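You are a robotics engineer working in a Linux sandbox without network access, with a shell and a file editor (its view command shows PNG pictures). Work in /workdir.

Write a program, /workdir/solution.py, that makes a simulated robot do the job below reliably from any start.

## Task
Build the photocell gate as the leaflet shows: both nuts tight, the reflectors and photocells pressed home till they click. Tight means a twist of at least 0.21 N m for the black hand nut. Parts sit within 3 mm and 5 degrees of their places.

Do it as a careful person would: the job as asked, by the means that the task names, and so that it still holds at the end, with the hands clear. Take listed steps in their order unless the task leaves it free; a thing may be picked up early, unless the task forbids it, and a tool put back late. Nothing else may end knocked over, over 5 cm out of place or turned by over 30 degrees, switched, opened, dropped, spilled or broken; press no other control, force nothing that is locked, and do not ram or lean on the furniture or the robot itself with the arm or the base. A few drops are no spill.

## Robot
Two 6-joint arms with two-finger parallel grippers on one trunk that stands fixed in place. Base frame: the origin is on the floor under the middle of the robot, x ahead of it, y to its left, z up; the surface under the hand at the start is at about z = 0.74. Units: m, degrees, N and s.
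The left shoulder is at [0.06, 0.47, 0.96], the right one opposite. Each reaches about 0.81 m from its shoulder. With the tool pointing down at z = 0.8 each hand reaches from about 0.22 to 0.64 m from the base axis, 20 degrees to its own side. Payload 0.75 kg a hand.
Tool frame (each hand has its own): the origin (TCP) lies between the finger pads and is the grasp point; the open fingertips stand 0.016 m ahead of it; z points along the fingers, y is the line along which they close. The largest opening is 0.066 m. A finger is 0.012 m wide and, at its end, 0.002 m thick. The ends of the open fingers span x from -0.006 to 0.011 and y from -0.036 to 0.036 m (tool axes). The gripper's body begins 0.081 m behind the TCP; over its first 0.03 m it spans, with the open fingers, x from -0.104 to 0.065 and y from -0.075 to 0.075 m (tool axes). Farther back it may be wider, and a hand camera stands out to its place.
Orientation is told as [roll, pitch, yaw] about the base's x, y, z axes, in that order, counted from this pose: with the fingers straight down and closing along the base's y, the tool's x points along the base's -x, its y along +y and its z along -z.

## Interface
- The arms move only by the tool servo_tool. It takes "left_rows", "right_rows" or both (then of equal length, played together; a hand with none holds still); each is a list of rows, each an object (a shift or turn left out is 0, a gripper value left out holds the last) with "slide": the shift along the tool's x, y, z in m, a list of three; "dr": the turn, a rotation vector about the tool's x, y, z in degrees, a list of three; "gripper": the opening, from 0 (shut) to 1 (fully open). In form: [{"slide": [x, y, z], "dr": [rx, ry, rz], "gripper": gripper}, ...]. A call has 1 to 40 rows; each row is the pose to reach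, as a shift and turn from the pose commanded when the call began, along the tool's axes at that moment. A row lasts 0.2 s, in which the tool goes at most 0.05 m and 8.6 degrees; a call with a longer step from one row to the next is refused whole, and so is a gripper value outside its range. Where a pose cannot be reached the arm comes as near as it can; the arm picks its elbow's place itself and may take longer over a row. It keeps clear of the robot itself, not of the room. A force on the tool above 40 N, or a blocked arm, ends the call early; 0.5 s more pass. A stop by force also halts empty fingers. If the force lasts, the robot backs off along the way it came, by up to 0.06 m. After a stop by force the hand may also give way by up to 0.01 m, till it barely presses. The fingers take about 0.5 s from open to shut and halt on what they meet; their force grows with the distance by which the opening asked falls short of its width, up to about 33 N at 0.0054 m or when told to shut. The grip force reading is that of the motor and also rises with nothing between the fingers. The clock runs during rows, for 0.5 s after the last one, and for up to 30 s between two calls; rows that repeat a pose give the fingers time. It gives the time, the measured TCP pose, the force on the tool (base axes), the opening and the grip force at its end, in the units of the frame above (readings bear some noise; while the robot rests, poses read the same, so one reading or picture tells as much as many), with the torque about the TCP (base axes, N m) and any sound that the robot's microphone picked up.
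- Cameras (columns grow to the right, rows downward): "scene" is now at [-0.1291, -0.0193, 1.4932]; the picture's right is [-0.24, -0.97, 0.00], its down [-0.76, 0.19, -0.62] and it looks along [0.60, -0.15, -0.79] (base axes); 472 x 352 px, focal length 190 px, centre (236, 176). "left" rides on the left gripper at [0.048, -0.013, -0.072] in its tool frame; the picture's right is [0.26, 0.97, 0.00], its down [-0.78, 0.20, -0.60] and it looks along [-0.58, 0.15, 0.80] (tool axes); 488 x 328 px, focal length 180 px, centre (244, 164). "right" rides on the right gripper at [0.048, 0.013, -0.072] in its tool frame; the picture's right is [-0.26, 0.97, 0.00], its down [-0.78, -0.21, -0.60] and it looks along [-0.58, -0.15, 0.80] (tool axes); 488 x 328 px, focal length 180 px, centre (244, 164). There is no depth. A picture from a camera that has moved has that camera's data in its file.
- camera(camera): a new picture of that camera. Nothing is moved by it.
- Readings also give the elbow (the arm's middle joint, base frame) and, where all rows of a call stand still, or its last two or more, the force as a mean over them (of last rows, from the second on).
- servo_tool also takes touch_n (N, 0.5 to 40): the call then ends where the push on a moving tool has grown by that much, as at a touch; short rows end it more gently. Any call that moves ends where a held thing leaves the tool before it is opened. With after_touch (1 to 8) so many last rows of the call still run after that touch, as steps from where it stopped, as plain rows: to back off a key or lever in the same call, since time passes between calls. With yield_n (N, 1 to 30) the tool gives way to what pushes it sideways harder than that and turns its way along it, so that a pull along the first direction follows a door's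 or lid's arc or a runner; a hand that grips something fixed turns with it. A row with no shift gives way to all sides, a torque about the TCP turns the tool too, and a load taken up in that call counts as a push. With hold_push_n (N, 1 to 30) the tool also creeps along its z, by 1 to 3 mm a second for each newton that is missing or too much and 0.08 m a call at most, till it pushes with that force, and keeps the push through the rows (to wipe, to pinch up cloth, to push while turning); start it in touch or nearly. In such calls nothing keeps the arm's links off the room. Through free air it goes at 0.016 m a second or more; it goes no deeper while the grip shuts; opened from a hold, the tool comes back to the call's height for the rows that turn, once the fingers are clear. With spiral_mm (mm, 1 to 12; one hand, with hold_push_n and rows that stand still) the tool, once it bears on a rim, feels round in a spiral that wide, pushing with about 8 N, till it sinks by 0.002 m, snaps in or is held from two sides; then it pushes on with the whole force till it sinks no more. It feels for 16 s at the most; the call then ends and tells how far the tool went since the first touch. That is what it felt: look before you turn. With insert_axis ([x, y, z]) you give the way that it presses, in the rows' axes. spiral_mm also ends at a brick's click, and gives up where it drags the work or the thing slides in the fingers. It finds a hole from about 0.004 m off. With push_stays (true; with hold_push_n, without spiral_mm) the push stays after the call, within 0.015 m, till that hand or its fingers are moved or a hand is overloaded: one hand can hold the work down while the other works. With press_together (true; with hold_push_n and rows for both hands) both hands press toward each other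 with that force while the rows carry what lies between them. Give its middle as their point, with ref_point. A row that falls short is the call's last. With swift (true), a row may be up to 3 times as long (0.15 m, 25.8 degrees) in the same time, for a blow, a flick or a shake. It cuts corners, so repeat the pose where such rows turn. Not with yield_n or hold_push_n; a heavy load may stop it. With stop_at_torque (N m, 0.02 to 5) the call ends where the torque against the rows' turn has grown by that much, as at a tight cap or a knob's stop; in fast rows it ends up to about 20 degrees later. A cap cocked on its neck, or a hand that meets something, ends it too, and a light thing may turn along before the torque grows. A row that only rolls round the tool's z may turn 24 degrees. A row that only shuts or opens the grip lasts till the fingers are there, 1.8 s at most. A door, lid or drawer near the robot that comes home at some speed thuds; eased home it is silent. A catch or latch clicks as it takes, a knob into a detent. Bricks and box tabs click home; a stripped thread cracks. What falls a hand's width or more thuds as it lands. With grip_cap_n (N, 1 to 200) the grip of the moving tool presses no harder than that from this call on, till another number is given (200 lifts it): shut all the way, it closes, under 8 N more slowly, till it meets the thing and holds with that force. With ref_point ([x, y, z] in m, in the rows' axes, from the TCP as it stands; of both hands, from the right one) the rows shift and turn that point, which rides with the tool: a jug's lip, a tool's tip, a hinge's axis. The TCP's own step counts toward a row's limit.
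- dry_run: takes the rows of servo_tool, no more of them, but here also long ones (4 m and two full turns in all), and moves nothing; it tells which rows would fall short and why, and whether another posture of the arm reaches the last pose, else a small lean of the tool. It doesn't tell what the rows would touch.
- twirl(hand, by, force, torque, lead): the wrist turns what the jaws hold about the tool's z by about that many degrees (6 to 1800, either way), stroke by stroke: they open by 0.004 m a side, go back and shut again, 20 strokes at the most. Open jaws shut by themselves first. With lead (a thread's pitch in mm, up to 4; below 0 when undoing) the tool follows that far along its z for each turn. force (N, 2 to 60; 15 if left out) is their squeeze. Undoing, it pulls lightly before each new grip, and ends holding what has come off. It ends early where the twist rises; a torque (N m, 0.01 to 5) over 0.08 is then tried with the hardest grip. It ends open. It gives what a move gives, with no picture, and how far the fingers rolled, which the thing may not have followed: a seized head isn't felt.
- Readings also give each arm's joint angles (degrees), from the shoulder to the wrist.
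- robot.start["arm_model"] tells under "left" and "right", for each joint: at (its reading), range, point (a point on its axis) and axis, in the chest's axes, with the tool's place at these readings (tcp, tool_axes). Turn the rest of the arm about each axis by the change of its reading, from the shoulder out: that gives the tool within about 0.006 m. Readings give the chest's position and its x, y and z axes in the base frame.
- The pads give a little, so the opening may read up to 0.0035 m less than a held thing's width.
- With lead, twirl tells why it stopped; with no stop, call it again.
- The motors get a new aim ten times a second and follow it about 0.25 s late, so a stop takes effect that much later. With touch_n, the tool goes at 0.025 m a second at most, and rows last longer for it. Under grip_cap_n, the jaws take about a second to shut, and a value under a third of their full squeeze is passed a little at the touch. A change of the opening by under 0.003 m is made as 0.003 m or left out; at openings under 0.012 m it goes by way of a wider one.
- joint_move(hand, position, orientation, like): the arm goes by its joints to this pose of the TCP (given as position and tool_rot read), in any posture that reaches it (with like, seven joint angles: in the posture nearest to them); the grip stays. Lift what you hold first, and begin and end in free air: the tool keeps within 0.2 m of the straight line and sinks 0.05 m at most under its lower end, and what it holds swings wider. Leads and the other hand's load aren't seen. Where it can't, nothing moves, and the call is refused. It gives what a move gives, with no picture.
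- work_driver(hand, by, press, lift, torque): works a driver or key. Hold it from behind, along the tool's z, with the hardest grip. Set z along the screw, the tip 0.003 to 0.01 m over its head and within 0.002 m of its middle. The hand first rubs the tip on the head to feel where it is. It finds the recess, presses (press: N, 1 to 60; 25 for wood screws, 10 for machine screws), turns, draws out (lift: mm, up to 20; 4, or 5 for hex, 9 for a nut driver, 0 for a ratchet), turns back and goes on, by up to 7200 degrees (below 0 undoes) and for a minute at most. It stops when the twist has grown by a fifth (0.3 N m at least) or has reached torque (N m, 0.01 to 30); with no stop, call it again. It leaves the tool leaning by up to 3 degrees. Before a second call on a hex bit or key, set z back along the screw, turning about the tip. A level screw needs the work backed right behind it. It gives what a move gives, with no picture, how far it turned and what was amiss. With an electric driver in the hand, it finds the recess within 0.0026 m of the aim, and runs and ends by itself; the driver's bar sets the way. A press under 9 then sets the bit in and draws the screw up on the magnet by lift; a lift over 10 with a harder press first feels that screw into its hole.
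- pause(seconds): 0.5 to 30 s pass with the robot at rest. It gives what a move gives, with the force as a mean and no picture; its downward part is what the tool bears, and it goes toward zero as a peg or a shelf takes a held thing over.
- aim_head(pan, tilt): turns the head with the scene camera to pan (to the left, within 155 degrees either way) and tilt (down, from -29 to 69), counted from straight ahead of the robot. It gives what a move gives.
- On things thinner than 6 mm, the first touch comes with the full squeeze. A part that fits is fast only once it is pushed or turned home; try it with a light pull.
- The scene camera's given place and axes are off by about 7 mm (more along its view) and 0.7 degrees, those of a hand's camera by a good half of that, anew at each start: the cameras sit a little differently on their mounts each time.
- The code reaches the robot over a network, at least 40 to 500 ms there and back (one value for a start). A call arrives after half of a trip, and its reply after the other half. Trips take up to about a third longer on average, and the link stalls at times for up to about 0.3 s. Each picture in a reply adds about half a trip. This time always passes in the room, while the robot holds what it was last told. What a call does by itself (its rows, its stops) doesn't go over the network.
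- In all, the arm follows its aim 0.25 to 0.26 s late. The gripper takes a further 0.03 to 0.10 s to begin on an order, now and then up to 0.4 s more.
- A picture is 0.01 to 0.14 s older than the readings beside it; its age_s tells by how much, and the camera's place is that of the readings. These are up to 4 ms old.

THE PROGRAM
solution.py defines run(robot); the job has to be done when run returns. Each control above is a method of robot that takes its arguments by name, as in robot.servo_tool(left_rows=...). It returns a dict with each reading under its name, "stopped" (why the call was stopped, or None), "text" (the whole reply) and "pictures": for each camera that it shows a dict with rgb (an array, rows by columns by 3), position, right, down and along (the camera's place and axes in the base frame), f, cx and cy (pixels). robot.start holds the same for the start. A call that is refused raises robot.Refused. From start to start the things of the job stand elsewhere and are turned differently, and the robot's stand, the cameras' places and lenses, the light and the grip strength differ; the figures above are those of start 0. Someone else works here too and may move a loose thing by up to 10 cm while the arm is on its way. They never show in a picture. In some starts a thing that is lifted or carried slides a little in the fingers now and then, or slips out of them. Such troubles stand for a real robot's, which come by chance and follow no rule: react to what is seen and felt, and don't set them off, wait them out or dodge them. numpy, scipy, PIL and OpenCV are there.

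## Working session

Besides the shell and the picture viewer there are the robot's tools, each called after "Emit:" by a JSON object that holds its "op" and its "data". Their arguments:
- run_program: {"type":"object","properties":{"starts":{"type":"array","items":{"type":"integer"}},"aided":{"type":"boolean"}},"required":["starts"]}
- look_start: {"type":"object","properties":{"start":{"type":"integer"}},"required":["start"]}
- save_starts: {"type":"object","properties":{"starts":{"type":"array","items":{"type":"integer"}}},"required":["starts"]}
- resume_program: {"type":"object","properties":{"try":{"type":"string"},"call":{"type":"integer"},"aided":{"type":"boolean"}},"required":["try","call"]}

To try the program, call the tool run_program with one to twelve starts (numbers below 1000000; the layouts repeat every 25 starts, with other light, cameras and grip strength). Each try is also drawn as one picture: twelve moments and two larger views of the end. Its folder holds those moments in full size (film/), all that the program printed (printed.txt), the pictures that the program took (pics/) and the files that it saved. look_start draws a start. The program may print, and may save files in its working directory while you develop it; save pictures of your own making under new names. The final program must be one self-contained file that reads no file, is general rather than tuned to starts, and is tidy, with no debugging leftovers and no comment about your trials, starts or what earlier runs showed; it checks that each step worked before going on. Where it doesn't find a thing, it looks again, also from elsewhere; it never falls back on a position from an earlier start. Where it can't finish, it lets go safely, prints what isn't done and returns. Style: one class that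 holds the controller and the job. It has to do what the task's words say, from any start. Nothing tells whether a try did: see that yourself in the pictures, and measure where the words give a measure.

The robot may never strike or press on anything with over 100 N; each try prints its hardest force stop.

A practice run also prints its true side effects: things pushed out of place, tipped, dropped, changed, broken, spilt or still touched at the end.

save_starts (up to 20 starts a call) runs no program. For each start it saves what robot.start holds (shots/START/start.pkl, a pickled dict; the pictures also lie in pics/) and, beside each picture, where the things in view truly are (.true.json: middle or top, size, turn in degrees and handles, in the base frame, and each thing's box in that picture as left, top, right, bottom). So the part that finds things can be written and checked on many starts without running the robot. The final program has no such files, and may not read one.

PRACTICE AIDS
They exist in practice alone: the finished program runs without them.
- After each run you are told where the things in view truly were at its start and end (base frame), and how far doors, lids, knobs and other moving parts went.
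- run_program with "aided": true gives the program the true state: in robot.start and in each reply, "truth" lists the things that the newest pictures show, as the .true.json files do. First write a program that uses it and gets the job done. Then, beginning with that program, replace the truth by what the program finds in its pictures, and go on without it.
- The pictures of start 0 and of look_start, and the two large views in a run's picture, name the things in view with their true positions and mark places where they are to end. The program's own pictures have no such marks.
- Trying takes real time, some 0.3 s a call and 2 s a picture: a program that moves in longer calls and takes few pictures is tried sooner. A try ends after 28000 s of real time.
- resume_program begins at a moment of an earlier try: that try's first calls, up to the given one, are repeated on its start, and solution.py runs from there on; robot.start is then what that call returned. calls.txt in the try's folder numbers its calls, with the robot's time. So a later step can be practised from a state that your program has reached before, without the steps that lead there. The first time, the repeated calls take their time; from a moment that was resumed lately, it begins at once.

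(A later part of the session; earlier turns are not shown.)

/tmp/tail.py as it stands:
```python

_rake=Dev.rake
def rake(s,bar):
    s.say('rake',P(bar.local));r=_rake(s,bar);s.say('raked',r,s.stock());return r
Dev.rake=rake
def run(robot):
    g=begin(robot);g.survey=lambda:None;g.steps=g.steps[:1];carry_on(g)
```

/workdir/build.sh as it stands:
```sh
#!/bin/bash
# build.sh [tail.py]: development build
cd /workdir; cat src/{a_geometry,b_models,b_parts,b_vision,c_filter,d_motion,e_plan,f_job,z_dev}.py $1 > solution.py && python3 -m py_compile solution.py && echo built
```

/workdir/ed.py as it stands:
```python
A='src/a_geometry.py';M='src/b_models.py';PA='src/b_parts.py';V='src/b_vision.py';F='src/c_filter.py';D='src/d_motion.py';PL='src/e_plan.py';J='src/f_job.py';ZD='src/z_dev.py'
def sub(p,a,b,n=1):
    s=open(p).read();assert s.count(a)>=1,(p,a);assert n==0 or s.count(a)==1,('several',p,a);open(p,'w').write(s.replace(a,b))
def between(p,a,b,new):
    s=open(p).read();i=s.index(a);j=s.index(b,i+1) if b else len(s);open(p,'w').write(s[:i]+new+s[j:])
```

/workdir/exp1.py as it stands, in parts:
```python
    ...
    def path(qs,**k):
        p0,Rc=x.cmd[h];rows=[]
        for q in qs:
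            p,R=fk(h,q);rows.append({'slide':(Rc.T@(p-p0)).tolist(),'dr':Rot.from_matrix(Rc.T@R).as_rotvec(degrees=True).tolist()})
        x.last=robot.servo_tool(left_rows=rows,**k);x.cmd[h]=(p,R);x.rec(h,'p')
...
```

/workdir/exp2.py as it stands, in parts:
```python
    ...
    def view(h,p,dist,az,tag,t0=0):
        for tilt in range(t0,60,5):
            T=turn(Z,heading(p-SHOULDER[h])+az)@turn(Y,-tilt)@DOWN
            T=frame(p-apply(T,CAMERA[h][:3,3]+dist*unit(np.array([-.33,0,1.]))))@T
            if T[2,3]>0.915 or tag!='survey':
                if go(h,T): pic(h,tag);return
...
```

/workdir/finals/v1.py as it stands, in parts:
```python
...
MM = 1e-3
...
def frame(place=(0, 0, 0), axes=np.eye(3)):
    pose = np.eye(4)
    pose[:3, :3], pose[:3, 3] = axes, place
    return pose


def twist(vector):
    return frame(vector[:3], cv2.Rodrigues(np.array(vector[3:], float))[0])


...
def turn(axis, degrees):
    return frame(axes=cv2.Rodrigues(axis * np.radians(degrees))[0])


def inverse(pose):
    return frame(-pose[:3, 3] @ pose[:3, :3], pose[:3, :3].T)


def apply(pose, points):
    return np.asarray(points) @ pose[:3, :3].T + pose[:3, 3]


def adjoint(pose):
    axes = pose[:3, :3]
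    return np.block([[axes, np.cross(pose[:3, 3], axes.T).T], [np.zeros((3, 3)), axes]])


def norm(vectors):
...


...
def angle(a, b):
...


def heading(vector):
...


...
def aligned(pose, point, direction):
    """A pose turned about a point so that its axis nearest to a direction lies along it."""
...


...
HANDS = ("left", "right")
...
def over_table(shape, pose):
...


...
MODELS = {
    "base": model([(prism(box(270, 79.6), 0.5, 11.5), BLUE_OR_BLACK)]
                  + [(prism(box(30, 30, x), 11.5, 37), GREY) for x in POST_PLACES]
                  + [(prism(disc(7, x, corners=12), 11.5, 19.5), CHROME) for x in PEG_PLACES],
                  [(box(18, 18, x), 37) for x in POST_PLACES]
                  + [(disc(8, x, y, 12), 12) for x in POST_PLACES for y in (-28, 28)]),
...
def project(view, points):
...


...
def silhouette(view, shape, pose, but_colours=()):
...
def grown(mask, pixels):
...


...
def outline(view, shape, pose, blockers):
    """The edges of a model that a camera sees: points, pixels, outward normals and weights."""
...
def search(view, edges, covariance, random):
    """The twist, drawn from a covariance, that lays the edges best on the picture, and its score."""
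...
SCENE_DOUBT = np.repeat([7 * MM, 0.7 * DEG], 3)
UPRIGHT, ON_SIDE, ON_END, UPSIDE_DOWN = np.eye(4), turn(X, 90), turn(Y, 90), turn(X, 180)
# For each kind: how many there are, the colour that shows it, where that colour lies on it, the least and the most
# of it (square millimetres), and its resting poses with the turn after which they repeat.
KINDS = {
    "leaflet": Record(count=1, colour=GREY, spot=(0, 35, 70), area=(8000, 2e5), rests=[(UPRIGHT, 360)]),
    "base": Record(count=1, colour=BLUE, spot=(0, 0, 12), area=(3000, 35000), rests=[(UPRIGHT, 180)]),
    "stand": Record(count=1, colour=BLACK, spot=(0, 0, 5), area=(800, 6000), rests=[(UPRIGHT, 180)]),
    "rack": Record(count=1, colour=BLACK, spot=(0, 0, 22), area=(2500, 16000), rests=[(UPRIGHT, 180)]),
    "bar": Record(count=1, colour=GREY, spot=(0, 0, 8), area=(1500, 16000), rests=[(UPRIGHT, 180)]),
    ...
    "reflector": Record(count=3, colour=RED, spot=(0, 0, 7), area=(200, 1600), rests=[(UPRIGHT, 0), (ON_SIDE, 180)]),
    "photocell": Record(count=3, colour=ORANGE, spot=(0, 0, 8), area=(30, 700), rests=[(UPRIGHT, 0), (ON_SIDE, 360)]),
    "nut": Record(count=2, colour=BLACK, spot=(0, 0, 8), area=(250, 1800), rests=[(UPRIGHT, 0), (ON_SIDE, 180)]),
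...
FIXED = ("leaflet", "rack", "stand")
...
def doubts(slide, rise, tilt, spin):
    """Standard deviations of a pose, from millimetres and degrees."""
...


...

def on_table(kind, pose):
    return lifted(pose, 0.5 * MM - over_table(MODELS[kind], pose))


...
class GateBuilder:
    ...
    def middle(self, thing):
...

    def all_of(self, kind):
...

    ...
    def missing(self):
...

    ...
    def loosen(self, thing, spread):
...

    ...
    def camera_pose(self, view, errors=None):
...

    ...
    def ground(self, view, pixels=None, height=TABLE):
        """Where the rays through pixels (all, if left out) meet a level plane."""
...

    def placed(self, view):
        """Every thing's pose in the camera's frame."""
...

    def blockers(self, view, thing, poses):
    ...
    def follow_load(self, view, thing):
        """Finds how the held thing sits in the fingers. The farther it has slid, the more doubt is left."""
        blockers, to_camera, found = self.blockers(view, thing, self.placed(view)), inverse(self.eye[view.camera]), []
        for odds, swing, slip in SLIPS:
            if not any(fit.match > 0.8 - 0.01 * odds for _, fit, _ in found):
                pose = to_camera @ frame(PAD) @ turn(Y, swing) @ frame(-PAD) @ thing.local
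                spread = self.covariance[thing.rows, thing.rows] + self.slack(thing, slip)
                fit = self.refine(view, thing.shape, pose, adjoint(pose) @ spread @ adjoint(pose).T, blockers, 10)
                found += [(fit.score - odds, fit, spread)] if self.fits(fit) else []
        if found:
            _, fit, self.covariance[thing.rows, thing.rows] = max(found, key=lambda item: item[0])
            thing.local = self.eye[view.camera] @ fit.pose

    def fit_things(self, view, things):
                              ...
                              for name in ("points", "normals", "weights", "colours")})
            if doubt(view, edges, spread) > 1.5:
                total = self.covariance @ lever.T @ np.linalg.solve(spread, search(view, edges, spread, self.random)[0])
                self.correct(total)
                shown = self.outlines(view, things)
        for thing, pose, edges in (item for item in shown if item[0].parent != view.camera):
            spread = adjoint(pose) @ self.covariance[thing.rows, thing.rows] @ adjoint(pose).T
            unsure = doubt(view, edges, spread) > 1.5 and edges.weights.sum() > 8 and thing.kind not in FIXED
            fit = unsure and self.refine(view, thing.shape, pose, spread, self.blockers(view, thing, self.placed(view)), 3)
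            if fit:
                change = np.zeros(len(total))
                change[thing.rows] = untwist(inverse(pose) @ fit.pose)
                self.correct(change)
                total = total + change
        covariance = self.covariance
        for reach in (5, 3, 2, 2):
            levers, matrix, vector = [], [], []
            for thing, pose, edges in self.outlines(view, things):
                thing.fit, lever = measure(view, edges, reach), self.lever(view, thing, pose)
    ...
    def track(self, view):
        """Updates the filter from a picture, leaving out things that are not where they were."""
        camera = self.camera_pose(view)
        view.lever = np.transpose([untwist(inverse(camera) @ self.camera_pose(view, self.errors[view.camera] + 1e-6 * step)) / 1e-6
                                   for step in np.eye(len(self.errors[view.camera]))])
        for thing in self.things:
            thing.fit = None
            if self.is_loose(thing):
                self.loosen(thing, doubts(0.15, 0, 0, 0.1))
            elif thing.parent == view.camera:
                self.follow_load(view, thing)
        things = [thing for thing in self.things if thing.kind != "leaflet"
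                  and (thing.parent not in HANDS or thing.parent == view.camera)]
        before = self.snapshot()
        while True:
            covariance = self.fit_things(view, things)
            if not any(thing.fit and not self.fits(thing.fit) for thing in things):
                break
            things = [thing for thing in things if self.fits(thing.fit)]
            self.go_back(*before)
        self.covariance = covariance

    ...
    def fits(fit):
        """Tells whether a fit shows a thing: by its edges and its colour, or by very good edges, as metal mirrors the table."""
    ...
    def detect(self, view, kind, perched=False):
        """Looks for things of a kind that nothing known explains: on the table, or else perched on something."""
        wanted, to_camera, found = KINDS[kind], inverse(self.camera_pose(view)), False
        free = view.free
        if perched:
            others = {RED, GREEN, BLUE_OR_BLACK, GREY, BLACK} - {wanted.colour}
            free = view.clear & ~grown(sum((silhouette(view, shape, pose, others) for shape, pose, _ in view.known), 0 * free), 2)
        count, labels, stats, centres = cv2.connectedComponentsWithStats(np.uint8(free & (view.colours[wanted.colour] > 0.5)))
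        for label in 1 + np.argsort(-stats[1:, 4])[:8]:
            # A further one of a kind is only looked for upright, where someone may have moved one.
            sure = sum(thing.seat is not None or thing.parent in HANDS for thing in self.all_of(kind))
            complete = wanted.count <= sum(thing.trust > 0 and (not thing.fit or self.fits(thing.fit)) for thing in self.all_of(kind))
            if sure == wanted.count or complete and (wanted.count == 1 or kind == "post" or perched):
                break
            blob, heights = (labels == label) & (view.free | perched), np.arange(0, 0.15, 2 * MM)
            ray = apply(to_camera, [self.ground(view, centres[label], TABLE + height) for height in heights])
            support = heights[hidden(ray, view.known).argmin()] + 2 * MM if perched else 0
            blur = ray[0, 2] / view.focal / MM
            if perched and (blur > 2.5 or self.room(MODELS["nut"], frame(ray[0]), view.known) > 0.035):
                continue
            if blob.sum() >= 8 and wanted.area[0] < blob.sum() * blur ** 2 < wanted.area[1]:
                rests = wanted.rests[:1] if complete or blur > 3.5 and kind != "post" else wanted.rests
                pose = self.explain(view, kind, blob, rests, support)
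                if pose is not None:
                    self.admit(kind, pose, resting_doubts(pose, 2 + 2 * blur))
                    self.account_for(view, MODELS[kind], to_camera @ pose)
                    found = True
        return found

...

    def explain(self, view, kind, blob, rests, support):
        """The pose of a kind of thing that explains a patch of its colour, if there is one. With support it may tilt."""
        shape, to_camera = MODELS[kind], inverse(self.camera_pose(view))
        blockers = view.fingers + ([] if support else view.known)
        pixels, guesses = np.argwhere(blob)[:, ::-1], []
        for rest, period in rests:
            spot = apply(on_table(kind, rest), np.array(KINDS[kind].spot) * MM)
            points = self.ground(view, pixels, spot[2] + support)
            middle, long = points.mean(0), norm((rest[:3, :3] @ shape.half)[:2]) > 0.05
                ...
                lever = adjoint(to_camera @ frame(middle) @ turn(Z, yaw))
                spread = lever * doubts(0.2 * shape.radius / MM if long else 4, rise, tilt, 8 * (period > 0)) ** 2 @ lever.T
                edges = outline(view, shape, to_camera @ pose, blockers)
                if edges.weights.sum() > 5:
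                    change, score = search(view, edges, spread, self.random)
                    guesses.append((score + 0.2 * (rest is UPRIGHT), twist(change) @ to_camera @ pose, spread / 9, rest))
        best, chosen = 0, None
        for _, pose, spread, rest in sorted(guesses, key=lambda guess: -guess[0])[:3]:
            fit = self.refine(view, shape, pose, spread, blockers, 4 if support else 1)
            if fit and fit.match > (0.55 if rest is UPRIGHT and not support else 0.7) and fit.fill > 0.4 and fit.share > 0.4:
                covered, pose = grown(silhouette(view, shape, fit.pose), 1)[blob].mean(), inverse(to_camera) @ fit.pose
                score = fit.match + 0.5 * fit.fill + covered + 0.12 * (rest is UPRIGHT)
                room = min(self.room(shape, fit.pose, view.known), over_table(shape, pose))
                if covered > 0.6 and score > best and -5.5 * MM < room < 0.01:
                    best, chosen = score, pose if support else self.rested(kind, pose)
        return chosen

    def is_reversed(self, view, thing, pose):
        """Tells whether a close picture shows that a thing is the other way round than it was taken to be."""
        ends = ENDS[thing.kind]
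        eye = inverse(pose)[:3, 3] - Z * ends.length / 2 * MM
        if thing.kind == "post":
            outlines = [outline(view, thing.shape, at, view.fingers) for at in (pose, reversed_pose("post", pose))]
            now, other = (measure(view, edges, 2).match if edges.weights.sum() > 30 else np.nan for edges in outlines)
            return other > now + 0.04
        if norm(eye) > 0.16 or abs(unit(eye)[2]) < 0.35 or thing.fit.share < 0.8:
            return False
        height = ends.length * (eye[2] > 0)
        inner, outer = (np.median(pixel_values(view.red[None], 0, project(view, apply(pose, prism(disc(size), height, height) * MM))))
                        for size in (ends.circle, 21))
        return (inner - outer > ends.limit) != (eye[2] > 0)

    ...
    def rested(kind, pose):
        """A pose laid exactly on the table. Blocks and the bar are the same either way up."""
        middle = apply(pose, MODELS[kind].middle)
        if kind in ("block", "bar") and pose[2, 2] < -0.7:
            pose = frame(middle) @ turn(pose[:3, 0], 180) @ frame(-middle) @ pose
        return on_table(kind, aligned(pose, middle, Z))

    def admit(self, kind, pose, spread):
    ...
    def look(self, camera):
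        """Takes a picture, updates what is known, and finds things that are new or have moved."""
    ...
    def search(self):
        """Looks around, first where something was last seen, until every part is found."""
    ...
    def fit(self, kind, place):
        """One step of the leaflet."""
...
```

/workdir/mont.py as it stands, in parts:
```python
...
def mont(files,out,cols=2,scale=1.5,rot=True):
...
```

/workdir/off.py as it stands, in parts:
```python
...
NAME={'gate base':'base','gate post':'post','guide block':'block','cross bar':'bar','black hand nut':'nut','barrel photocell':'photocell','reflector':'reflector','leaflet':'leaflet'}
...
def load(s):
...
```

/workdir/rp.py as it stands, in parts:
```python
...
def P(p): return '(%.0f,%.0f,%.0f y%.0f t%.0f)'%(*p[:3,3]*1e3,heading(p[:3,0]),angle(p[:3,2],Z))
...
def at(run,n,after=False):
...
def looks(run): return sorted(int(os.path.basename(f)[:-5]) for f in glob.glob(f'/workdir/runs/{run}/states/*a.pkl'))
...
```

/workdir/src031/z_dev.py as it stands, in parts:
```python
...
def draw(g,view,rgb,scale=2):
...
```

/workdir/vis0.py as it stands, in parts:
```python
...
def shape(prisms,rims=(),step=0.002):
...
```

```bash
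cd /workdir && cat > /tmp/ly.py <<'E'
import pickle,glob,collections
def replies(d):
    with open(d+'/replies.pkl','rb') as f:
        while True:
            try: yield pickle.load(f)
            except EOFError: return
for d in sorted(glob.glob('runs/02[2-9]_*')+glob.glob('runs/030_*')):
    c=collections.OrderedDict()
    try:
      for n,(name,k,r) in enumerate(replies(d)):
        if name!='camera': continue
        for t in r.get('truth') or []:
            if 'photoc' in t['name'] and t['tilt']>60 and t['centre'][2]<.757: c.setdefault((tuple(t['centre']),t['tilt'],t['yaw']),[]).append(n)
    except Exception as e: print(d,e)
    if c: print(d,[(k,v[0],v[-1]) for k,v in c.items()])
E
python3 /tmp/ly.py; cat off.py | head -30
```

```text
runs/022_start1 [(((0.661, -0.349, 0.753), 90, 92.0), 6, 576), (((0.662, -0.352, 0.752), 90, 92.0), 583, 855)]
runs/022_start2 [(((0.506, 0.403, 0.753), 90, 82.0), 844, 985)]
runs/022_start4 [(((0.479, 0.177, 0.753), 85, 79.0), 788, 839)]
runs/022_start6 [(((0.441, 0.27, 0.753), 84, -100.0), 816, 871)]
runs/026_start26 [(((0.661, -0.349, 0.753), 90, 92.0), 6, 721), (((0.349, 0.013, 0.752), 84, 168.0), 737, 743)]
runs/026_start44 [(((0.36, 0.023, 0.753), 84, -125.0), 335, 679), (((0.475, 0.466, 0.753), 84, 84.0), 673, 835)]
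runs/030_start76 [(((0.661, -0.349, 0.753), 90, 92.0), 6, 749), (((0.337, 0.009, 0.752), 84, 172.0), 761, 783)]
runs/030_start83 [(((0.327, -0.156, 0.753), 84, -125.0), 668, 722)]
# offline replay of logged pictures through the filter
import os,pickle,sys,time,numpy as np,cv2
cv2.setNumThreads(1)
src=''.join(open(f'/workdir/src/{f}.py').read() for f in('a_geometry','b_models','b_parts','b_vision','c_filter','d_motion','e_plan','f_job') if os.path.exists(f'/workdir/src/{f}.py'))
os.makedirs(f'/tmp/g{os.getpid()}',exist_ok=True);open(f'/tmp/g{os.getpid()}/gate_src.py','w').write(src);sys.path.insert(0,f'/tmp/g{os.getpid()}')
from gate_src import *
import gate_src as G
from mont import mont
np.set_printoptions(linewidth=200,suppress=True,precision=2)
NAME={'gate base':'base','gate post':'post','guide block':'block','cross bar':'bar','black hand nut':'nut','barrel photocell':'photocell','reflector':'reflector','leaflet':'leaflet'}
class Fake:
    def __init__(s,pics,last): s.start=dict(last,pictures=pics)
    def camera(s,camera): return {'pictures':{camera:s.pic}}
def draw(g,view,rgb,scale=2):
    m=cv2.resize(rgb[...,::-1],None,fx=scale,fy=scale,interpolation=cv2.INTER_CUBIC);L=[]
    for t,pose,e in g.outlines(view,g.things):
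        col=(255,255,0) if g.fits(t.fit) else (255,0,255)
        for u in e.pixels: cv2.circle(m,tuple(int(round(((a+.5)*scale-.5)*16)) for a in u),8,col,-1,cv2.LINE_AA,4)
        L.append((e.pixels.mean(0)*scale,t))
    flip=view.camera!='scene'
    if flip: m=m[::-1,::-1].copy()
    for u,t in L:
        if flip: u=np.array(m.shape[1::-1])-u
        if t.fit: cv2.putText(m,f'{t.kind[:3]} {t.fit.match*100:.0f} {t.fit.fill*100:.0f}',(int(u[0])+8,int(u[1])+25),0,.4,(0,255,255),1,cv2.LINE_AA)
    return m
def load(s):
    pics,L=pickle.load(open(f'/workdir/runs/009_start{s}/log.pkl','rb'));L=[e for e in L if e['k']=='pic']
    truth={(t['name'],tuple(t['centre'])):t for e in L for t in e['truth']}
    r=Fake(pics,L[0]['last']);return r,GateBuilder(r),L,list(truth.values())
def report(g,truth):
```

```bash
cd /workdir && cat > ly.py <<'E'
# replays logged looks at a lying photocell, from a state that does not know it yet
from rp import *
import sys
CASES=[('030_start76',761,783),('030_start76',764,783),('030_start76',771,783),('030_start76',740,749),('030_start83',668,722),('030_start83',700,722),('026_start26',737,743),('026_start26',712,721),('026_start44',665,679),('026_start44',815,835)]
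def lying(g): return [t for t in g.all_of('photocell') if t.parent is None and t.local[2,2]<.5]
ims=[];tot=[]
for run,a,b in CASES:
    L=[n for n in looks(run) if a<=n<=b]
    for seed in range(2):
        g=at(run,L[0]);g.random=np.random.default_rng(seed);out=[]
        g.things=[t for t in g.things if not any(t is u for u in lying(g))]
        for n in L:
            h=at(run,n)
            if any(t.parent in HANDS for t in h.things): continue
            g.things=[t for t in g.things if t.parent not in HANDS]
            g.reading=h.reading;g.robot.pic=h.robot.pic;v=g.look(h.cam)
            for t in lying(g):
                if t.fit:
                    d=norm(g.middle(t)-g.camera_pose(v)[:3,3]);out.append(f'{n}{"*" if d<.17 else ""}:{t.fit.match*100:.0f}/t{angle(t.local[:3,2],Z):.0f}{"" if g.fits(t.fit) else "!"}')
                    if d<.17:
                        tot.append((t.fit.match,g.fits(t.fit)))
                        if seed==0: ims.append(draw(g,v,h.robot.pic['rgb']))
        print(run,' '.join(out))
print('close looks',len(tot),'mean match %.2f'%np.mean([x[0] for x in tot]),'fails',sum(not x[1] for x in tot))
pickle.dump(ims,open('/tmp/ly_ims.pkl','wb'))
E
export OMP_NUM_THREADS=1 OPENBLAS_NUM_THREADS=1; time python3 ly.py
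```

```text
030_start76 
030_start76 764:74/t89 767*:49/t95 769*:43/t95! 771:70/t95 774*:42/t95! 776*:45/t94 778:69/t93 781*:44/t93! 783*:45/t93!
030_start76 764:75/t89 767*:45/t89! 769*:49/t93 771:73/t93 774*:47/t93 776*:89/t84 778:77/t84 781*:92/t84 783*:89/t84
030_start76 764:74/t89 767*:48/t93 769*:43/t93! 771:70/t94 774*:41/t94! 776*:47/t93 778:70/t93 781*:40/t93! 783*:48/t93
030_start76 
030_start76 778:76/t88 781*:57/t84 783*:61/t84
030_start76 
030_start76 
030_start83 668:85/t87 692:84/t86 720*:79/t85 722*:75/t85
030_start83 668:84/t88 692:86/t87 720*:80/t85 722*:75/t85
030_start83 
030_start83 
026_start26 
026_start26 
026_start26 
026_start26 
026_start44 
026_start44 673:76/t90
026_start44 
026_start44 
close looks 24 mean match 0.57 fails 8
real	0m40.413s
user	0m39.458s
sys	0m0.811s
```

```bash
cd /workdir && python3 - <<'E'
from ed import *
sub(F,'''UPRIGHT, ON_SIDE, ON_END, UPSIDE_DOWN = np.eye(4), turn(X, 90), turn(Y, 90), turn(X, 180)
''','''UPRIGHT, ON_SIDE, ON_END, UPSIDE_DOWN = np.eye(4), turn(X, 90), turn(Y, 90), turn(X, 180)
# A photocell that lies rocks on its collar, and mostly stays with its tip down by this angle.
DIP = 5.5
''')
sub(F,'''area=(30, 700), rests=[(UPRIGHT, 0), (ON_SIDE, 360)]),''','''area=(30, 700), rests=[(UPRIGHT, 0), (turn(X, 90 - DIP), 360)]),''')
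sub(F,'''        return on_table(kind, aligned(pose, middle, Z))
''','''        pose = aligned(pose, middle, Z)
        if kind == "photocell":
            pose = frame(middle) @ turn(np.cross(pose[:3, 2], Z), DIP) @ frame(-middle) @ pose
        return on_table(kind, pose)
''')
E
export OMP_NUM_THREADS=1 OPENBLAS_NUM_THREADS=1; time python3 ly.py
```

```text
030_start76 764:75/t86 767*:50/t88 769*:48/t88 771:70/t88 774*:47/t88 776*:47/t88 778:71/t88 781*:50/t88 783*:49/t88
030_start76 764:75/t86 767*:52/t83 769*:53/t83 771:74/t83 774*:55/t83 776*:48/t83 778:72/t83 781*:58/t83 783*:43/t83!
030_start76 764:73/t87 767*:54/t94 769*:48/t94 771:76/t94 774*:45/t94 776*:46/t94 778:75/t94 781*:50/t94 783*:47/t94
030_start76 767*:86/t84 769*:90/t84 771:76/t84 774*:90/t84 776*:85/t84 778:80/t84 781*:87/t84 783*:87/t84
030_start76 778:79/t85 781*:89/t84 783*:86/t84
030_start76 
030_start76 
030_start76 
030_start83 
030_start83 668:84/t86 692:86/t88 720*:82/t85 722*:78/t85
030_start83 720*:83/t85 722*:79/t85
030_start83 
026_start26 741*:74/t84 743*:79/t84
026_start26 
026_start26 
026_start26 
026_start44 673:81/t84 677*:79/t85 679*:68/t86
026_start44 673:81/t84 677*:76/t85 679*:69/t86
026_start44 833*:80/t83 835*:81/t84
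026_start44 833*:80/t83 835*:81/t84
close looks 40 mean match 0.67 fails 1
real	0m38.261s
user	0m37.422s
sys	0m0.750s
```

```bash
cd /workdir && cat > ly2.py <<'E'
from rp import *
def lying(g): return [t for t in g.all_of('photocell') if t.parent is None and t.local[2,2]<.5]
ims=[]
for run,n in [('030_start76',761),('030_start76',771),('030_start76',774),('030_start76',747),('030_start83',668),('030_start83',720),('026_start26',737),('026_start26',741),('026_start26',719)]:
    if n not in looks(run): print(run,n,[m for m in looks(run) if abs(m-n)<8]);continue
    g=at(run,n);g.things=[t for t in g.things if not any(t is u for u in lying(g))]
    rec=[];R=g.refine;Ex=g.explain
    def refine(view,shape,pose,*a):
        f=R(view,shape,pose,*a)
        if f and shape is MODELS['photocell'] and g.inex:
            p=g.camera_pose(view)@f.pose;rec.append('%s m%.2f f%.2f s%.2f'%(P(p),f.match,f.fill,f.share))
        return f
    def explain(view,kind,blob,rests,sup):
        g.inex=1;r=Ex(view,kind,blob,rests,sup);g.inex=0
        if kind=='photocell': rec.append(f'<blob {blob.sum()} rests {len(rests)} sup {sup:.3f} -> {r is not None}>')
        return r
    g.refine,g.explain,g.inex=refine,explain,0
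    v=g.look(g.cam);print(run,n,g.cam,g.missing(),*rec,sep='\n   ' if 0 else ' | ')
    ims.append(draw(g,v,g.robot.pic['rgb']))
mont(ims,'/tmp/m.png',3,.62,False)
E
export OMP_NUM_THREADS=1 OPENBLAS_NUM_THREADS=1; python3 ly2.py
```

```text
030_start76 | 761 | right | ['photocell'] | (332,-6,751 y-30 t89) m0.85 f0.98 s0.26 | (332,-6,749 y-31 t89) m0.90 f0.98 s0.26 | (332,-7,750 y-34 t88) m0.74 f0.98 s0.23 | <blob 1863 rests 2 sup 0.000 -> False>
030_start76 | 771 | left | ['photocell'] | (330,-7,750 y-29 t86) m0.46 f0.92 s0.46 | (328,-5,750 y-13 t82) m0.38 f0.93 s0.43 | (321,-21,752 y151 t77) m0.70 f0.84 s1.00 | <blob 140 rests 2 sup 0.000 -> False>
030_start76 | 774 | left | [] | (322,-22,749 y157 t78) m0.48 f0.75 s1.00 | (323,-21,749 y152 t84) m0.86 f0.68 s1.00 | (321,-25,750 y157 t80) m0.49 f0.43 s1.00 | <blob 131 rests 2 sup 0.000 -> True>
030_start76 | 747 | right | ['photocell'] | (646,-345,749 y-87 t85) m0.89 f0.99 s0.17 | (646,-345,748 y-87 t81) m0.89 f0.99 s0.16 | (645,-345,750 y-87 t82) m0.91 f0.99 s0.16 | <blob 1401 rests 2 sup 0.000 -> False> | (646,-345,753 y-86 t91) m0.85 f0.99 s0.17 | (644,-345,755 y-91 t83) m0.83 f0.99 s0.16 | (640,-350,757 y-104 t66) m0.40 f0.59 s0.17 | <blob 1401 rests 2 sup 0.002 -> False>
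030_start83 | 668 | right | [] | (295,-148,749 y72 t87) m0.86 f0.86 s1.00 | (301,-152,740 y0 t1) m0.31 f0.80 s1.00 | (288,-147,752 y73 t84) m0.69 f0.66 s1.00 | <blob 116 rests 2 sup 0.000 -> True>
030_start83 | 720 | right | ['photocell'] | (295,-149,750 y75 t87) m0.51 f0.79 s1.00 | (297,-149,750 y75 t81) m0.64 f0.79 s1.00 | (294,-149,749 y76 t87) m0.59 f0.81 s1.00 | <blob 477 rests 2 sup 0.000 -> False>
026_start26 | 737 | right | ['photocell'] | (331,-8,750 y-34 t86) m0.93 f0.99 s0.19 | (331,-8,749 y-33 t85) m0.90 f0.99 s0.19 | (331,-8,748 y-34 t84) m0.92 f0.99 s0.18 | <blob 1843 rests 2 sup 0.000 -> False>
026_start26 | 741 | left | ['photocell'] | (322,-21,749 y151 t75) m0.41 f0.77 s1.00 | (319,-26,748 y150 t76) m0.44 f0.63 s1.00 | (317,-13,748 y60 t85) m0.28 f0.47 s0.63 | <blob 197 rests 2 sup 0.000 -> False>
026_start26 | 719 | right | ['photocell'] | (635,-351,753 y-91 t84) m1.00 f0.99 s0.16 | (636,-351,750 y-88 t88) m1.00 f0.99 s0.17 | (635,-352,751 y-95 t92) m0.78 f0.99 s0.16 | <blob 1416 rests 2 sup 0.000 -> False>
```

```bash
cd /workdir && python3 - <<'E'
from ed import *
sub(F,'''                self.loosen(thing, doubts(0.15, 0, 0, 0.1))
''','''                # One that lies is easily taken amiss from afar, so each picture may place it anew.
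                self.loosen(thing, doubts(0.15, 0, 0, 0.1) if thing.local[2, 2] > 0.9 else doubts(1.5, 0.5, 1.5, 2))
''')
sub(F,'''fit = self.refine(view, shape, pose, spread, blockers, 4 if support else 1)''','''fit = self.refine(view, shape, pose, spread, blockers, 1 if rest is UPRIGHT and not support else 4)''')
sub(F,'''self.blockers(view, thing, self.placed(view)), 3)
            if fit:''','''self.blockers(view, thing, self.placed(view)),
                                         3 if thing.local[2, 2] > 0.9 else 8)
            if fit:''')
E
sed -i 's/for seed in range(2)/for seed in range(3)/; s/^CASES=.*/CASES=[("030_start76",764,783),("030_start76",771,783),("030_start76",774,783),("030_start83",668,722),("030_start83",700,722),("026_start26",739,743),("026_start44",665,679),("026_start44",815,835)]/' ly.py
export OMP_NUM_THREADS=1 OPENBLAS_NUM_THREADS=1; time python3 ly.py
```

```text
030_start76 764:77/t87 767*:86/t84 769*:90/t84 771:76/t85 774*:90/t84 776*:88/t84 778:79/t84 781*:87/t84 783*:89/t84
030_start76 764:75/t86 767*:85/t84 769*:90/t85 771:77/t85 774*:90/t84 776*:88/t84 778:80/t84 781*:87/t84 783*:89/t84
030_start76 767*:66/t66 769*:69/t71 771:70/t72 774*:58/t74 776*:61/t75 778:73/t75 781*:63/t74 783*:66/t77
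030_start76 771:78/t85 774*:90/t84 776*:86/t84 778:78/t84 781*:87/t84 783*:89/t84
030_start76 783*:86/t84
030_start76 771:78/t85 774*:90/t84 776*:89/t84 778:79/t84 781*:88/t84 783*:89/t84
030_start76 778:76/t86 781*:88/t84 783*:87/t84
030_start76 774*:91/t84 776*:88/t84 778:77/t84 781*:88/t84 783*:89/t84
030_start76 774*:91/t84 776*:89/t84 778:79/t84 781*:88/t84 783*:88/t84
030_start83 668:84/t85 692:79/t85 720*:82/t85 722*:78/t85
030_start83 668:83/t86 692:80/t85 720*:83/t85 722*:80/t85
030_start83 668:84/t86 692:86/t88 720*:83/t86 722*:80/t86
030_start83 720*:79/t86 722*:78/t86
030_start83 720*:82/t85 722*:77/t85
030_start83 720*:83/t86 722*:77/t85
026_start26 
026_start26 
026_start26 
026_start44 673:81/t84 677*:76/t86 679*:68/t86
026_start44 673:81/t84 677*:78/t85 679*:67/t86
026_start44 673:81/t84 677*:79/t85 679*:67/t86
026_start44 833*:80/t83 835*:80/t84
026_start44 833*:80/t83 835*:80/t84
026_start44 833*:80/t83 835*:80/t84
close looks 61 mean match 0.82 fails 0
real	0m49.479s
user	0m48.274s
sys	0m0.637s
```

```bash
cd /workdir && sed -i "s#open(f'/workdir/src/{f}.py')#open(f'/workdir/{os.environ.get(\"SRC\",\"src\")}/{f}.py')#" off.py && cat > reg.py <<'E'
# replays the survey of logged runs from the first state, and lists what is taken to lie or is not true
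from rp import *
import sys,time
for d in sorted(sum([glob.glob(f'/workdir/runs/{r}_*') for r in sys.argv[1:]],[])):
    run=os.path.basename(d);L=looks(run);g=at(run,L[0]);t0=time.process_time();bad=[]
    end=int([l for l in open(d+'/log.txt') if '] survey' in l][0][1:].split()[0]);truth={}
    for n in [n for n in L if n<=end]:
        h=at(run,n);g.reading=h.reading;g.robot.pic=h.robot.pic;g.look(h.cam)
        for t in h.truth: truth[(t['name'],tuple(t['centre']))]=t
        for t in g.things:
            if t.parent is None and t.kind not in FIXED and t.local[2,2]<.9: bad.append(f'{n}:{t.kind}')
    wrong=[t.kind+P(t.local) for t in g.things if t.trust>0 and t.kind not in FIXED and not any(NAME[u['name']]==t.kind and norm(np.array(u['centre'])-g.middle(t))<.025 for u in truth.values())]
    print(run[4:],'miss',g.missing(),'lying',bad,'wrong',wrong,'cpu %.0f'%(time.process_time()-t0),flush=True);replies.cache_clear()
E
export OMP_NUM_THREADS=1 OPENBLAS_NUM_THREADS=1; (SRC=src031 python3 reg.py 027 030 > /tmp/old.txt 2>&1 &) ; python3 reg.py 027 030 > /tmp/new.txt 2>&1; sleep 5; echo OLD; grep -v "miss \[\] lying \[\] wrong \[\]" /tmp/old.txt; echo NEW; grep -v "miss \[\] lying \[\] wrong \[\]" /tmp/new.txt; wc -l /tmp/old.txt /tmp/new.txt; awk '{s+=$NF} END{print s/NR}' /tmp/old.txt;  awk '{s+=$NF} END{print s/NR}' /tmp/new.txt
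```

```text
OLD
start49 miss [] lying ['19:block', '21:block', '23:block'] wrong [] cpu 5
start50 miss ['photocell'] lying ['10:photocell', '12:photocell'] wrong [] cpu 5
start67 miss ['photocell'] lying [] wrong [] cpu 5
start76 miss ['photocell'] lying ['14:photocell', '16:photocell', '19:photocell', '21:photocell', '23:photocell', '25:photocell', '27:photocell'] wrong [] cpu 7
start79 miss [] lying ['10:block', '12:block', '14:block', '16:block'] wrong [] cpu 5
start82 miss ['reflector'] lying [] wrong [] cpu 5
start87 miss ['photocell'] lying [] wrong ['nut(295,-325,740 y-0 t0)'] cpu 5
start90 miss [] lying ['10:photocell', '12:photocell', '14:photocell'] wrong [] cpu 5
NEW
start49 miss [] lying ['10:block', '12:block', '14:block', '16:block', '19:block', '21:block', '23:block', '25:block', '27:block'] wrong [] cpu 5
start50 miss ['photocell'] lying ['8:nut', '10:nut', '12:nut', '14:nut', '16:nut', '19:nut', '21:nut', '23:nut', '25:nut', '27:nut'] wrong [] cpu 5
start67 miss ['photocell'] lying [] wrong [] cpu 5
start76 miss ['photocell'] lying ['14:photocell', '16:photocell', '19:photocell', '21:photocell', '23:photocell', '25:photocell', '27:photocell'] wrong [] cpu 7
start79 miss [] lying ['10:block', '12:block', '14:block', '16:block', '19:block', '21:block', '23:block', '25:block', '27:block'] wrong [] cpu 6
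start87 miss ['photocell'] lying [] wrong ['nut(296,-326,740 y-0 t0)'] cpu 5
start90 miss [] lying ['10:photocell', '12:photocell', '14:photocell'] wrong [] cpu 5
  24 /tmp/old.txt
  24 /tmp/new.txt
  48 total
4.75
4.75
```

```bash
cd /workdir && cat > ly3.py <<'E'
from rp import *
ims=[]
for run,n,kind in [('027_start49',10,'block'),('027_start50',8,'nut'),('030_start79',10,'block'),('030_start90',10,'photocell')]:
    L=looks(run);g=at(run,L[0]);rec=[];R=g.refine;Ex=g.explain
    def refine(view,shape,pose,*a):
        f=R(view,shape,pose,*a)
        if f and shape is MODELS[kind] and g.inex:
            p=g.camera_pose(view)@f.pose;rec.append('%s m%.2f f%.2f s%.2f'%(P(p),f.match,f.fill,f.share))
        return f
    def explain(view,k,blob,rests,sup):
        g.inex=1;r=Ex(view,k,blob,rests,sup);g.inex=0
        if k==kind: rec.append(f'<blob {blob.sum()} -> {r is not None and P(r)}>\n')
        return r
    g.refine,g.explain,g.inex=refine,explain,0
    for m in [m for m in L if m<=n]:
        rec.clear();h=at(run,m);g.reading=h.reading;g.robot.pic=h.robot.pic;v=g.look(h.cam)
    print(run,n,*rec);im=draw(g,v,h.robot.pic['rgb'],4)
    t=[t for t in g.all_of(kind) if t.local[2,2]<.9][0];u=(np.array(im.shape[1::-1])-project(v,apply(inverse(g.camera_pose(v)),g.middle(t)))*4).astype(int)
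    ims.append(cv2.copyMakeBorder(im,150,150,200,200,0)[u[1]:u[1]+300,u[0]:u[0]+400])
mont(ims,'/tmp/m.png',4,1,False)
E
export OMP_NUM_THREADS=1 OPENBLAS_NUM_THREADS=1; python3 ly3.py
```

```text
027_start49 10 (621,294,761 y63 t97) m0.52 f0.97 s0.71 (625,287,755 y43 t85) m0.70 f0.93 s1.00 (574,269,755 y48 t91) m0.40 f0.24 s0.64 <blob 125 -> (625,287,755 y43 t90)>

027_start50 8 (596,-259,759 y72 t93) m0.56 f0.72 s0.34 (609,-262,754 y31 t89) m0.73 f0.97 s0.47 (612,-268,755 y140 t89) m0.74 f0.68 s0.54 <blob 127 -> (609,-262,756 y31 t90)>

030_start79 10 (644,313,758 y49 t91) m0.77 f0.92 s0.77 (648,321,755 y55 t92) m0.78 f0.94 s0.69 (657,317,741 y76 t1) m0.53 f0.68 s0.68 <blob 99 -> (648,321,755 y55 t90)>

030_start90 10 (488,-322,740 y-0 t1) m0.97 f0.79 s0.34 (478,-314,751 y51 t78) m0.78 f0.78 s0.44 (462,-296,753 y44 t84) m0.30 f0.13 s0.53 <blob 197 -> (477,-314,749 y50 t85)>
 (443,-175,739 y0 t1) m0.82 f0.70 s1.00 (431,-172,755 y78 t92) m0.61 f0.67 s1.00 (425,-171,751 y77 t82) m0.56 f0.37 s1.00 <blob 67 -> (444,-175,740 y0 t0)>
```

```bash
cd /workdir && python3 - <<'E'
from ed import *
s=open(F).read()
a=s.index('    def explain(self');b=s.index('    def is_reversed(self')
s=s[:a]+'''    def guesses(self, view, kind, blob, rest, period, support, blockers):
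        """The likeliest poses (camera frame), with their doubts, of a thing that rests in one way and shows as a patch."""
        shape, to_camera, found = MODELS[kind], inverse(self.camera_pose(view)), []
        spot = apply(on_table(kind, rest), np.array(KINDS[kind].spot) * MM)
        points = self.ground(view, np.argwhere(blob)[:, ::-1], spot[2] + support)
        middle, long = points.mean(0), norm((rest[:3, :3] @ shape.half)[:2]) > 0.05
        if long:
            axis = np.linalg.eigh(np.cov(points[:, :2].T))[1][:, 1]
            yaws = heading(axis) - (90 if kind == "post" else 0) + np.arange(0, period, 180)
        else:
            yaws = np.arange(0, max(period, 1), 20)
        rise, tilt = (5, 12) if support else (0.5, 0.3 if rest is UPRIGHT else 3)
        for yaw in yaws:
            lever = to_camera @ frame(middle) @ turn(Z, yaw)
            pose, lever = lever @ frame(-spot) @ on_table(kind, rest), adjoint(lever)
            spread = lever * doubts(0.2 * shape.radius / MM if long else 4, rise, tilt, 8 * (period > 0)) ** 2 @ lever.T
            edges = outline(view, shape, pose, blockers)
            if edges.weights.sum() > 5:
                change, score = search(view, edges, spread, self.random)
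                found.append((score, twist(change) @ pose, spread / 9))
        return [guess[1:] for guess in sorted(found, key=lambda guess: -guess[0])[:3]]

    def explain(self, view, kind, blob, rests, support):
        """The pose of a kind of thing that explains a patch of its colour, if there is one. With support it may tilt."""
        shape, blockers, best, chosen = MODELS[kind], view.fingers + ([] if support else view.known), 0, None
        for rest, period in rests:
            for pose, spread in self.guesses(view, kind, blob, rest, period, support, blockers):
                fit = self.refine(view, shape, pose, spread, blockers, 4 if support or shimmers(kind, rest) else 1)
                if fit and fit.match > (0.55 if rest is UPRIGHT and not support else 0.7) and fit.fill > 0.4 and fit.share > 0.4:
                    covered, pose = grown(silhouette(view, shape, fit.pose), 1)[blob].mean(), self.camera_pose(view) @ fit.pose
                    score = fit.match + 0.5 * fit.fill + covered + 0.12 * (rest is UPRIGHT)
                    room = min(self.room(shape, fit.pose, view.known), over_table(shape, pose))
                    if covered > 0.6 and score > best and -5.5 * MM < room < 0.01:
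                        best, chosen = score, pose if support else self.rested(kind, pose)
        return chosen

'''+s[b:]
open(F,'w').write(s)
sub(F,'''                # One that lies is easily taken amiss from afar, so each picture may place it anew.
                self.loosen(thing, doubts(0.15, 0, 0, 0.1) if thing.local[2, 2] > 0.9 else doubts(1.5, 0.5, 1.5, 2))
''','''                self.loosen(thing, doubts(1.5, 0.5, 1.5, 2) if shimmers(thing.kind, thing.local) else doubts(0.15, 0, 0, 0.1))
''')
sub(F,'''            fit = unsure and self.refine(view, thing.shape, pose, spread, self.blockers(view, thing, self.placed(view)),
                                         3 if thing.local[2, 2] > 0.9 else 8)
''','''            tries = 8 if shimmers(thing.kind, thing.local) else 3
            fit = unsure and self.refine(view, thing.shape, pose, spread, self.blockers(view, thing, self.placed(view)), tries)
''')
sub(F,'''def on_table(kind, pose):''','''def shimmers(kind, pose):
    """Tells whether a thing is a lying photocell: it mirrors the table, so its outline is easily mistaken."""
    return kind == "photocell" and pose[2, 2] < 0.7


def on_table(kind, pose):''')
E
export OMP_NUM_THREADS=1 OPENBLAS_NUM_THREADS=1; (python3 ly.py > /tmp/ly.txt 2>&1 &) ; python3 reg.py 027 030 > /tmp/new.txt 2>&1; echo NEW; grep -v "miss \[\] lying \[\] wrong \[\]" /tmp/new.txt;  awk '{s+=$NF} END{print s/NR}' /tmp/new.txt; cut -c1-150 /tmp/ly.txt
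```

```text
NEW
start49 miss [] lying ['10:block', '12:block', '14:block', '16:block', '19:block', '21:block'] wrong [] cpu 6
start67 miss ['photocell'] lying [] wrong [] cpu 5
start76 miss ['photocell'] lying ['8:block', '10:block', '12:block', '14:block', '14:photocell', '16:block', '16:photocell', '19:block', '19:photocell', '21:block', '21:photocell', '23:block', '23:photocell', '25:photocell', '27:photocell'] wrong [] cpu 7
start79 miss [] lying ['10:block', '12:block', '14:block', '16:block', '19:block', '21:block', '23:block', '25:block', '27:block'] wrong [] cpu 5
start83 miss ['photocell'] lying [] wrong [] cpu 5
start87 miss ['photocell'] lying [] wrong ['nut(295,-326,740 y-0 t0)'] cpu 4
start90 miss [] lying ['10:photocell', '12:photocell', '14:photocell'] wrong [] cpu 5
4.75
030_start76 767*:60/t71 769*:66/t76 771:76/t77 774*:60/t76 776*:66/t77 778:76/t77 781*:65/t75 783*:63/t77
030_start76 767*:86/t84 769*:90/t84 771:76/t85 774*:90/t84 776*:88/t84 778:79/t84 781*:88/t84 783*:89/t84
030_start76 764:75/t86 767*:56/t95 769*:64/t93 771:74/t92 774*:86/t85 776*:88/t84 778:80/t84 781*:87/t84 783*:88/t84
030_start76 771:79/t85 774*:90/t84 776*:87/t84 778:79/t84 781*:88/t84 783*:89/t84
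030_start76 778:83/t85 781*:90/t84 783*:86/t84
030_start76 776*:88/t84 778:79/t84 781*:88/t84 783*:88/t84
030_start76 774*:91/t84 776*:88/t84 778:80/t84 781*:88/t84 783*:88/t84
030_start76 774*:90/t84 776*:86/t84 778:78/t84 781*:88/t84 783*:89/t84
030_start76 774*:91/t84 776*:88/t84 778:77/t84 781*:88/t84 783*:89/t84
030_start83 668:82/t85 692:90/t89 720*:82/t86 722*:80/t86
030_start83 668:84/t85 692:81/t85 720*:72/t86 722*:80/t86
030_start83 668:84/t85 692:90/t89 720*:82/t86 722*:80/t86
030_start83 720*:82/t85 722*:80/t85
030_start83 
030_start83 
026_start26 
026_start26 
026_start26 741*:40/t85! 743*:60/t71
026_start44 673:82/t84 677*:76/t86 679*:68/t86
026_start44 673:81/t84 677*:76/t86 679*:69/t86
026_start44 673:82/t84 677*:76/t86 679*:68/t86
026_start44 833*:80/t83 835*:80/t84
026_start44 833*:80/t83 835*:80/t84
026_start44 833*:80/t83 835*:80/t84
close looks 61 mean match 0.80 fails 1
```

```bash
cd /workdir && python3 - <<'E'
from ed import *
sub(F,'blur > 3.5 and kind != "post"','blur > 2.6 and kind != "post"')
E
export OMP_NUM_THREADS=1 OPENBLAS_NUM_THREADS=1; (python3 reg.py 027 > /tmp/new0.txt 2>&1 &) ; python3 reg.py 030 > /tmp/new.txt 2>&1; sleep 8; cat /tmp/new0.txt /tmp/new.txt | grep -v "miss \[\] lying \[\] wrong \[\]"; sed -n 2,3p runs/030_start76/log.txt | cut -c1-600
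```

```text
start49 miss [] lying ['19:block', '21:block'] wrong [] cpu 6
start67 miss ['photocell'] lying [] wrong [] cpu 5
start76 miss ['photocell'] lying ['14:photocell', '16:photocell', '19:photocell', '21:photocell', '23:photocell', '25:photocell', '27:photocell'] wrong [] cpu 7
start79 miss [] lying ['21:block'] wrong [] cpu 6
start87 miss ['photocell'] lying [] wrong [] cpu 4
start90 miss [] lying ['10:photocell', '12:photocell', '14:photocell'] wrong [] cpu 6
[27 60s] search ['photocell']
[77 198s] searched [] bas(427,58,741 y-160 t0)t3 pos(565,251,745 y90 t0)t3 pos(565,303,745 y90 t0)t3 bar(627,44,740 y98 t0)t3 blo(353,248,740 y-3 t0)t3 blo(642,356,740 y111 t0)t3 ref(261,-166,740 y-0 t0)t3 ref(481,-302,740 y-0 t0)t3 ref(720,-304,740 y-0 t0)t3 nut(423,-71,740 y1 t0)t3 nut(640,-373,740 y1 t0)t3 pho(380,-130,740 y0 t0)t3 pho(627,-346,752 y93 t90)t3 pho(286,-333,740 y0 t0)t1
```

```bash
cd /workdir && ./build.sh && df -h /workdir | tail -1 && du -sh runs
```

```text
built
/dev/vda        252G   16G   66G  20% /
14G	runs
```

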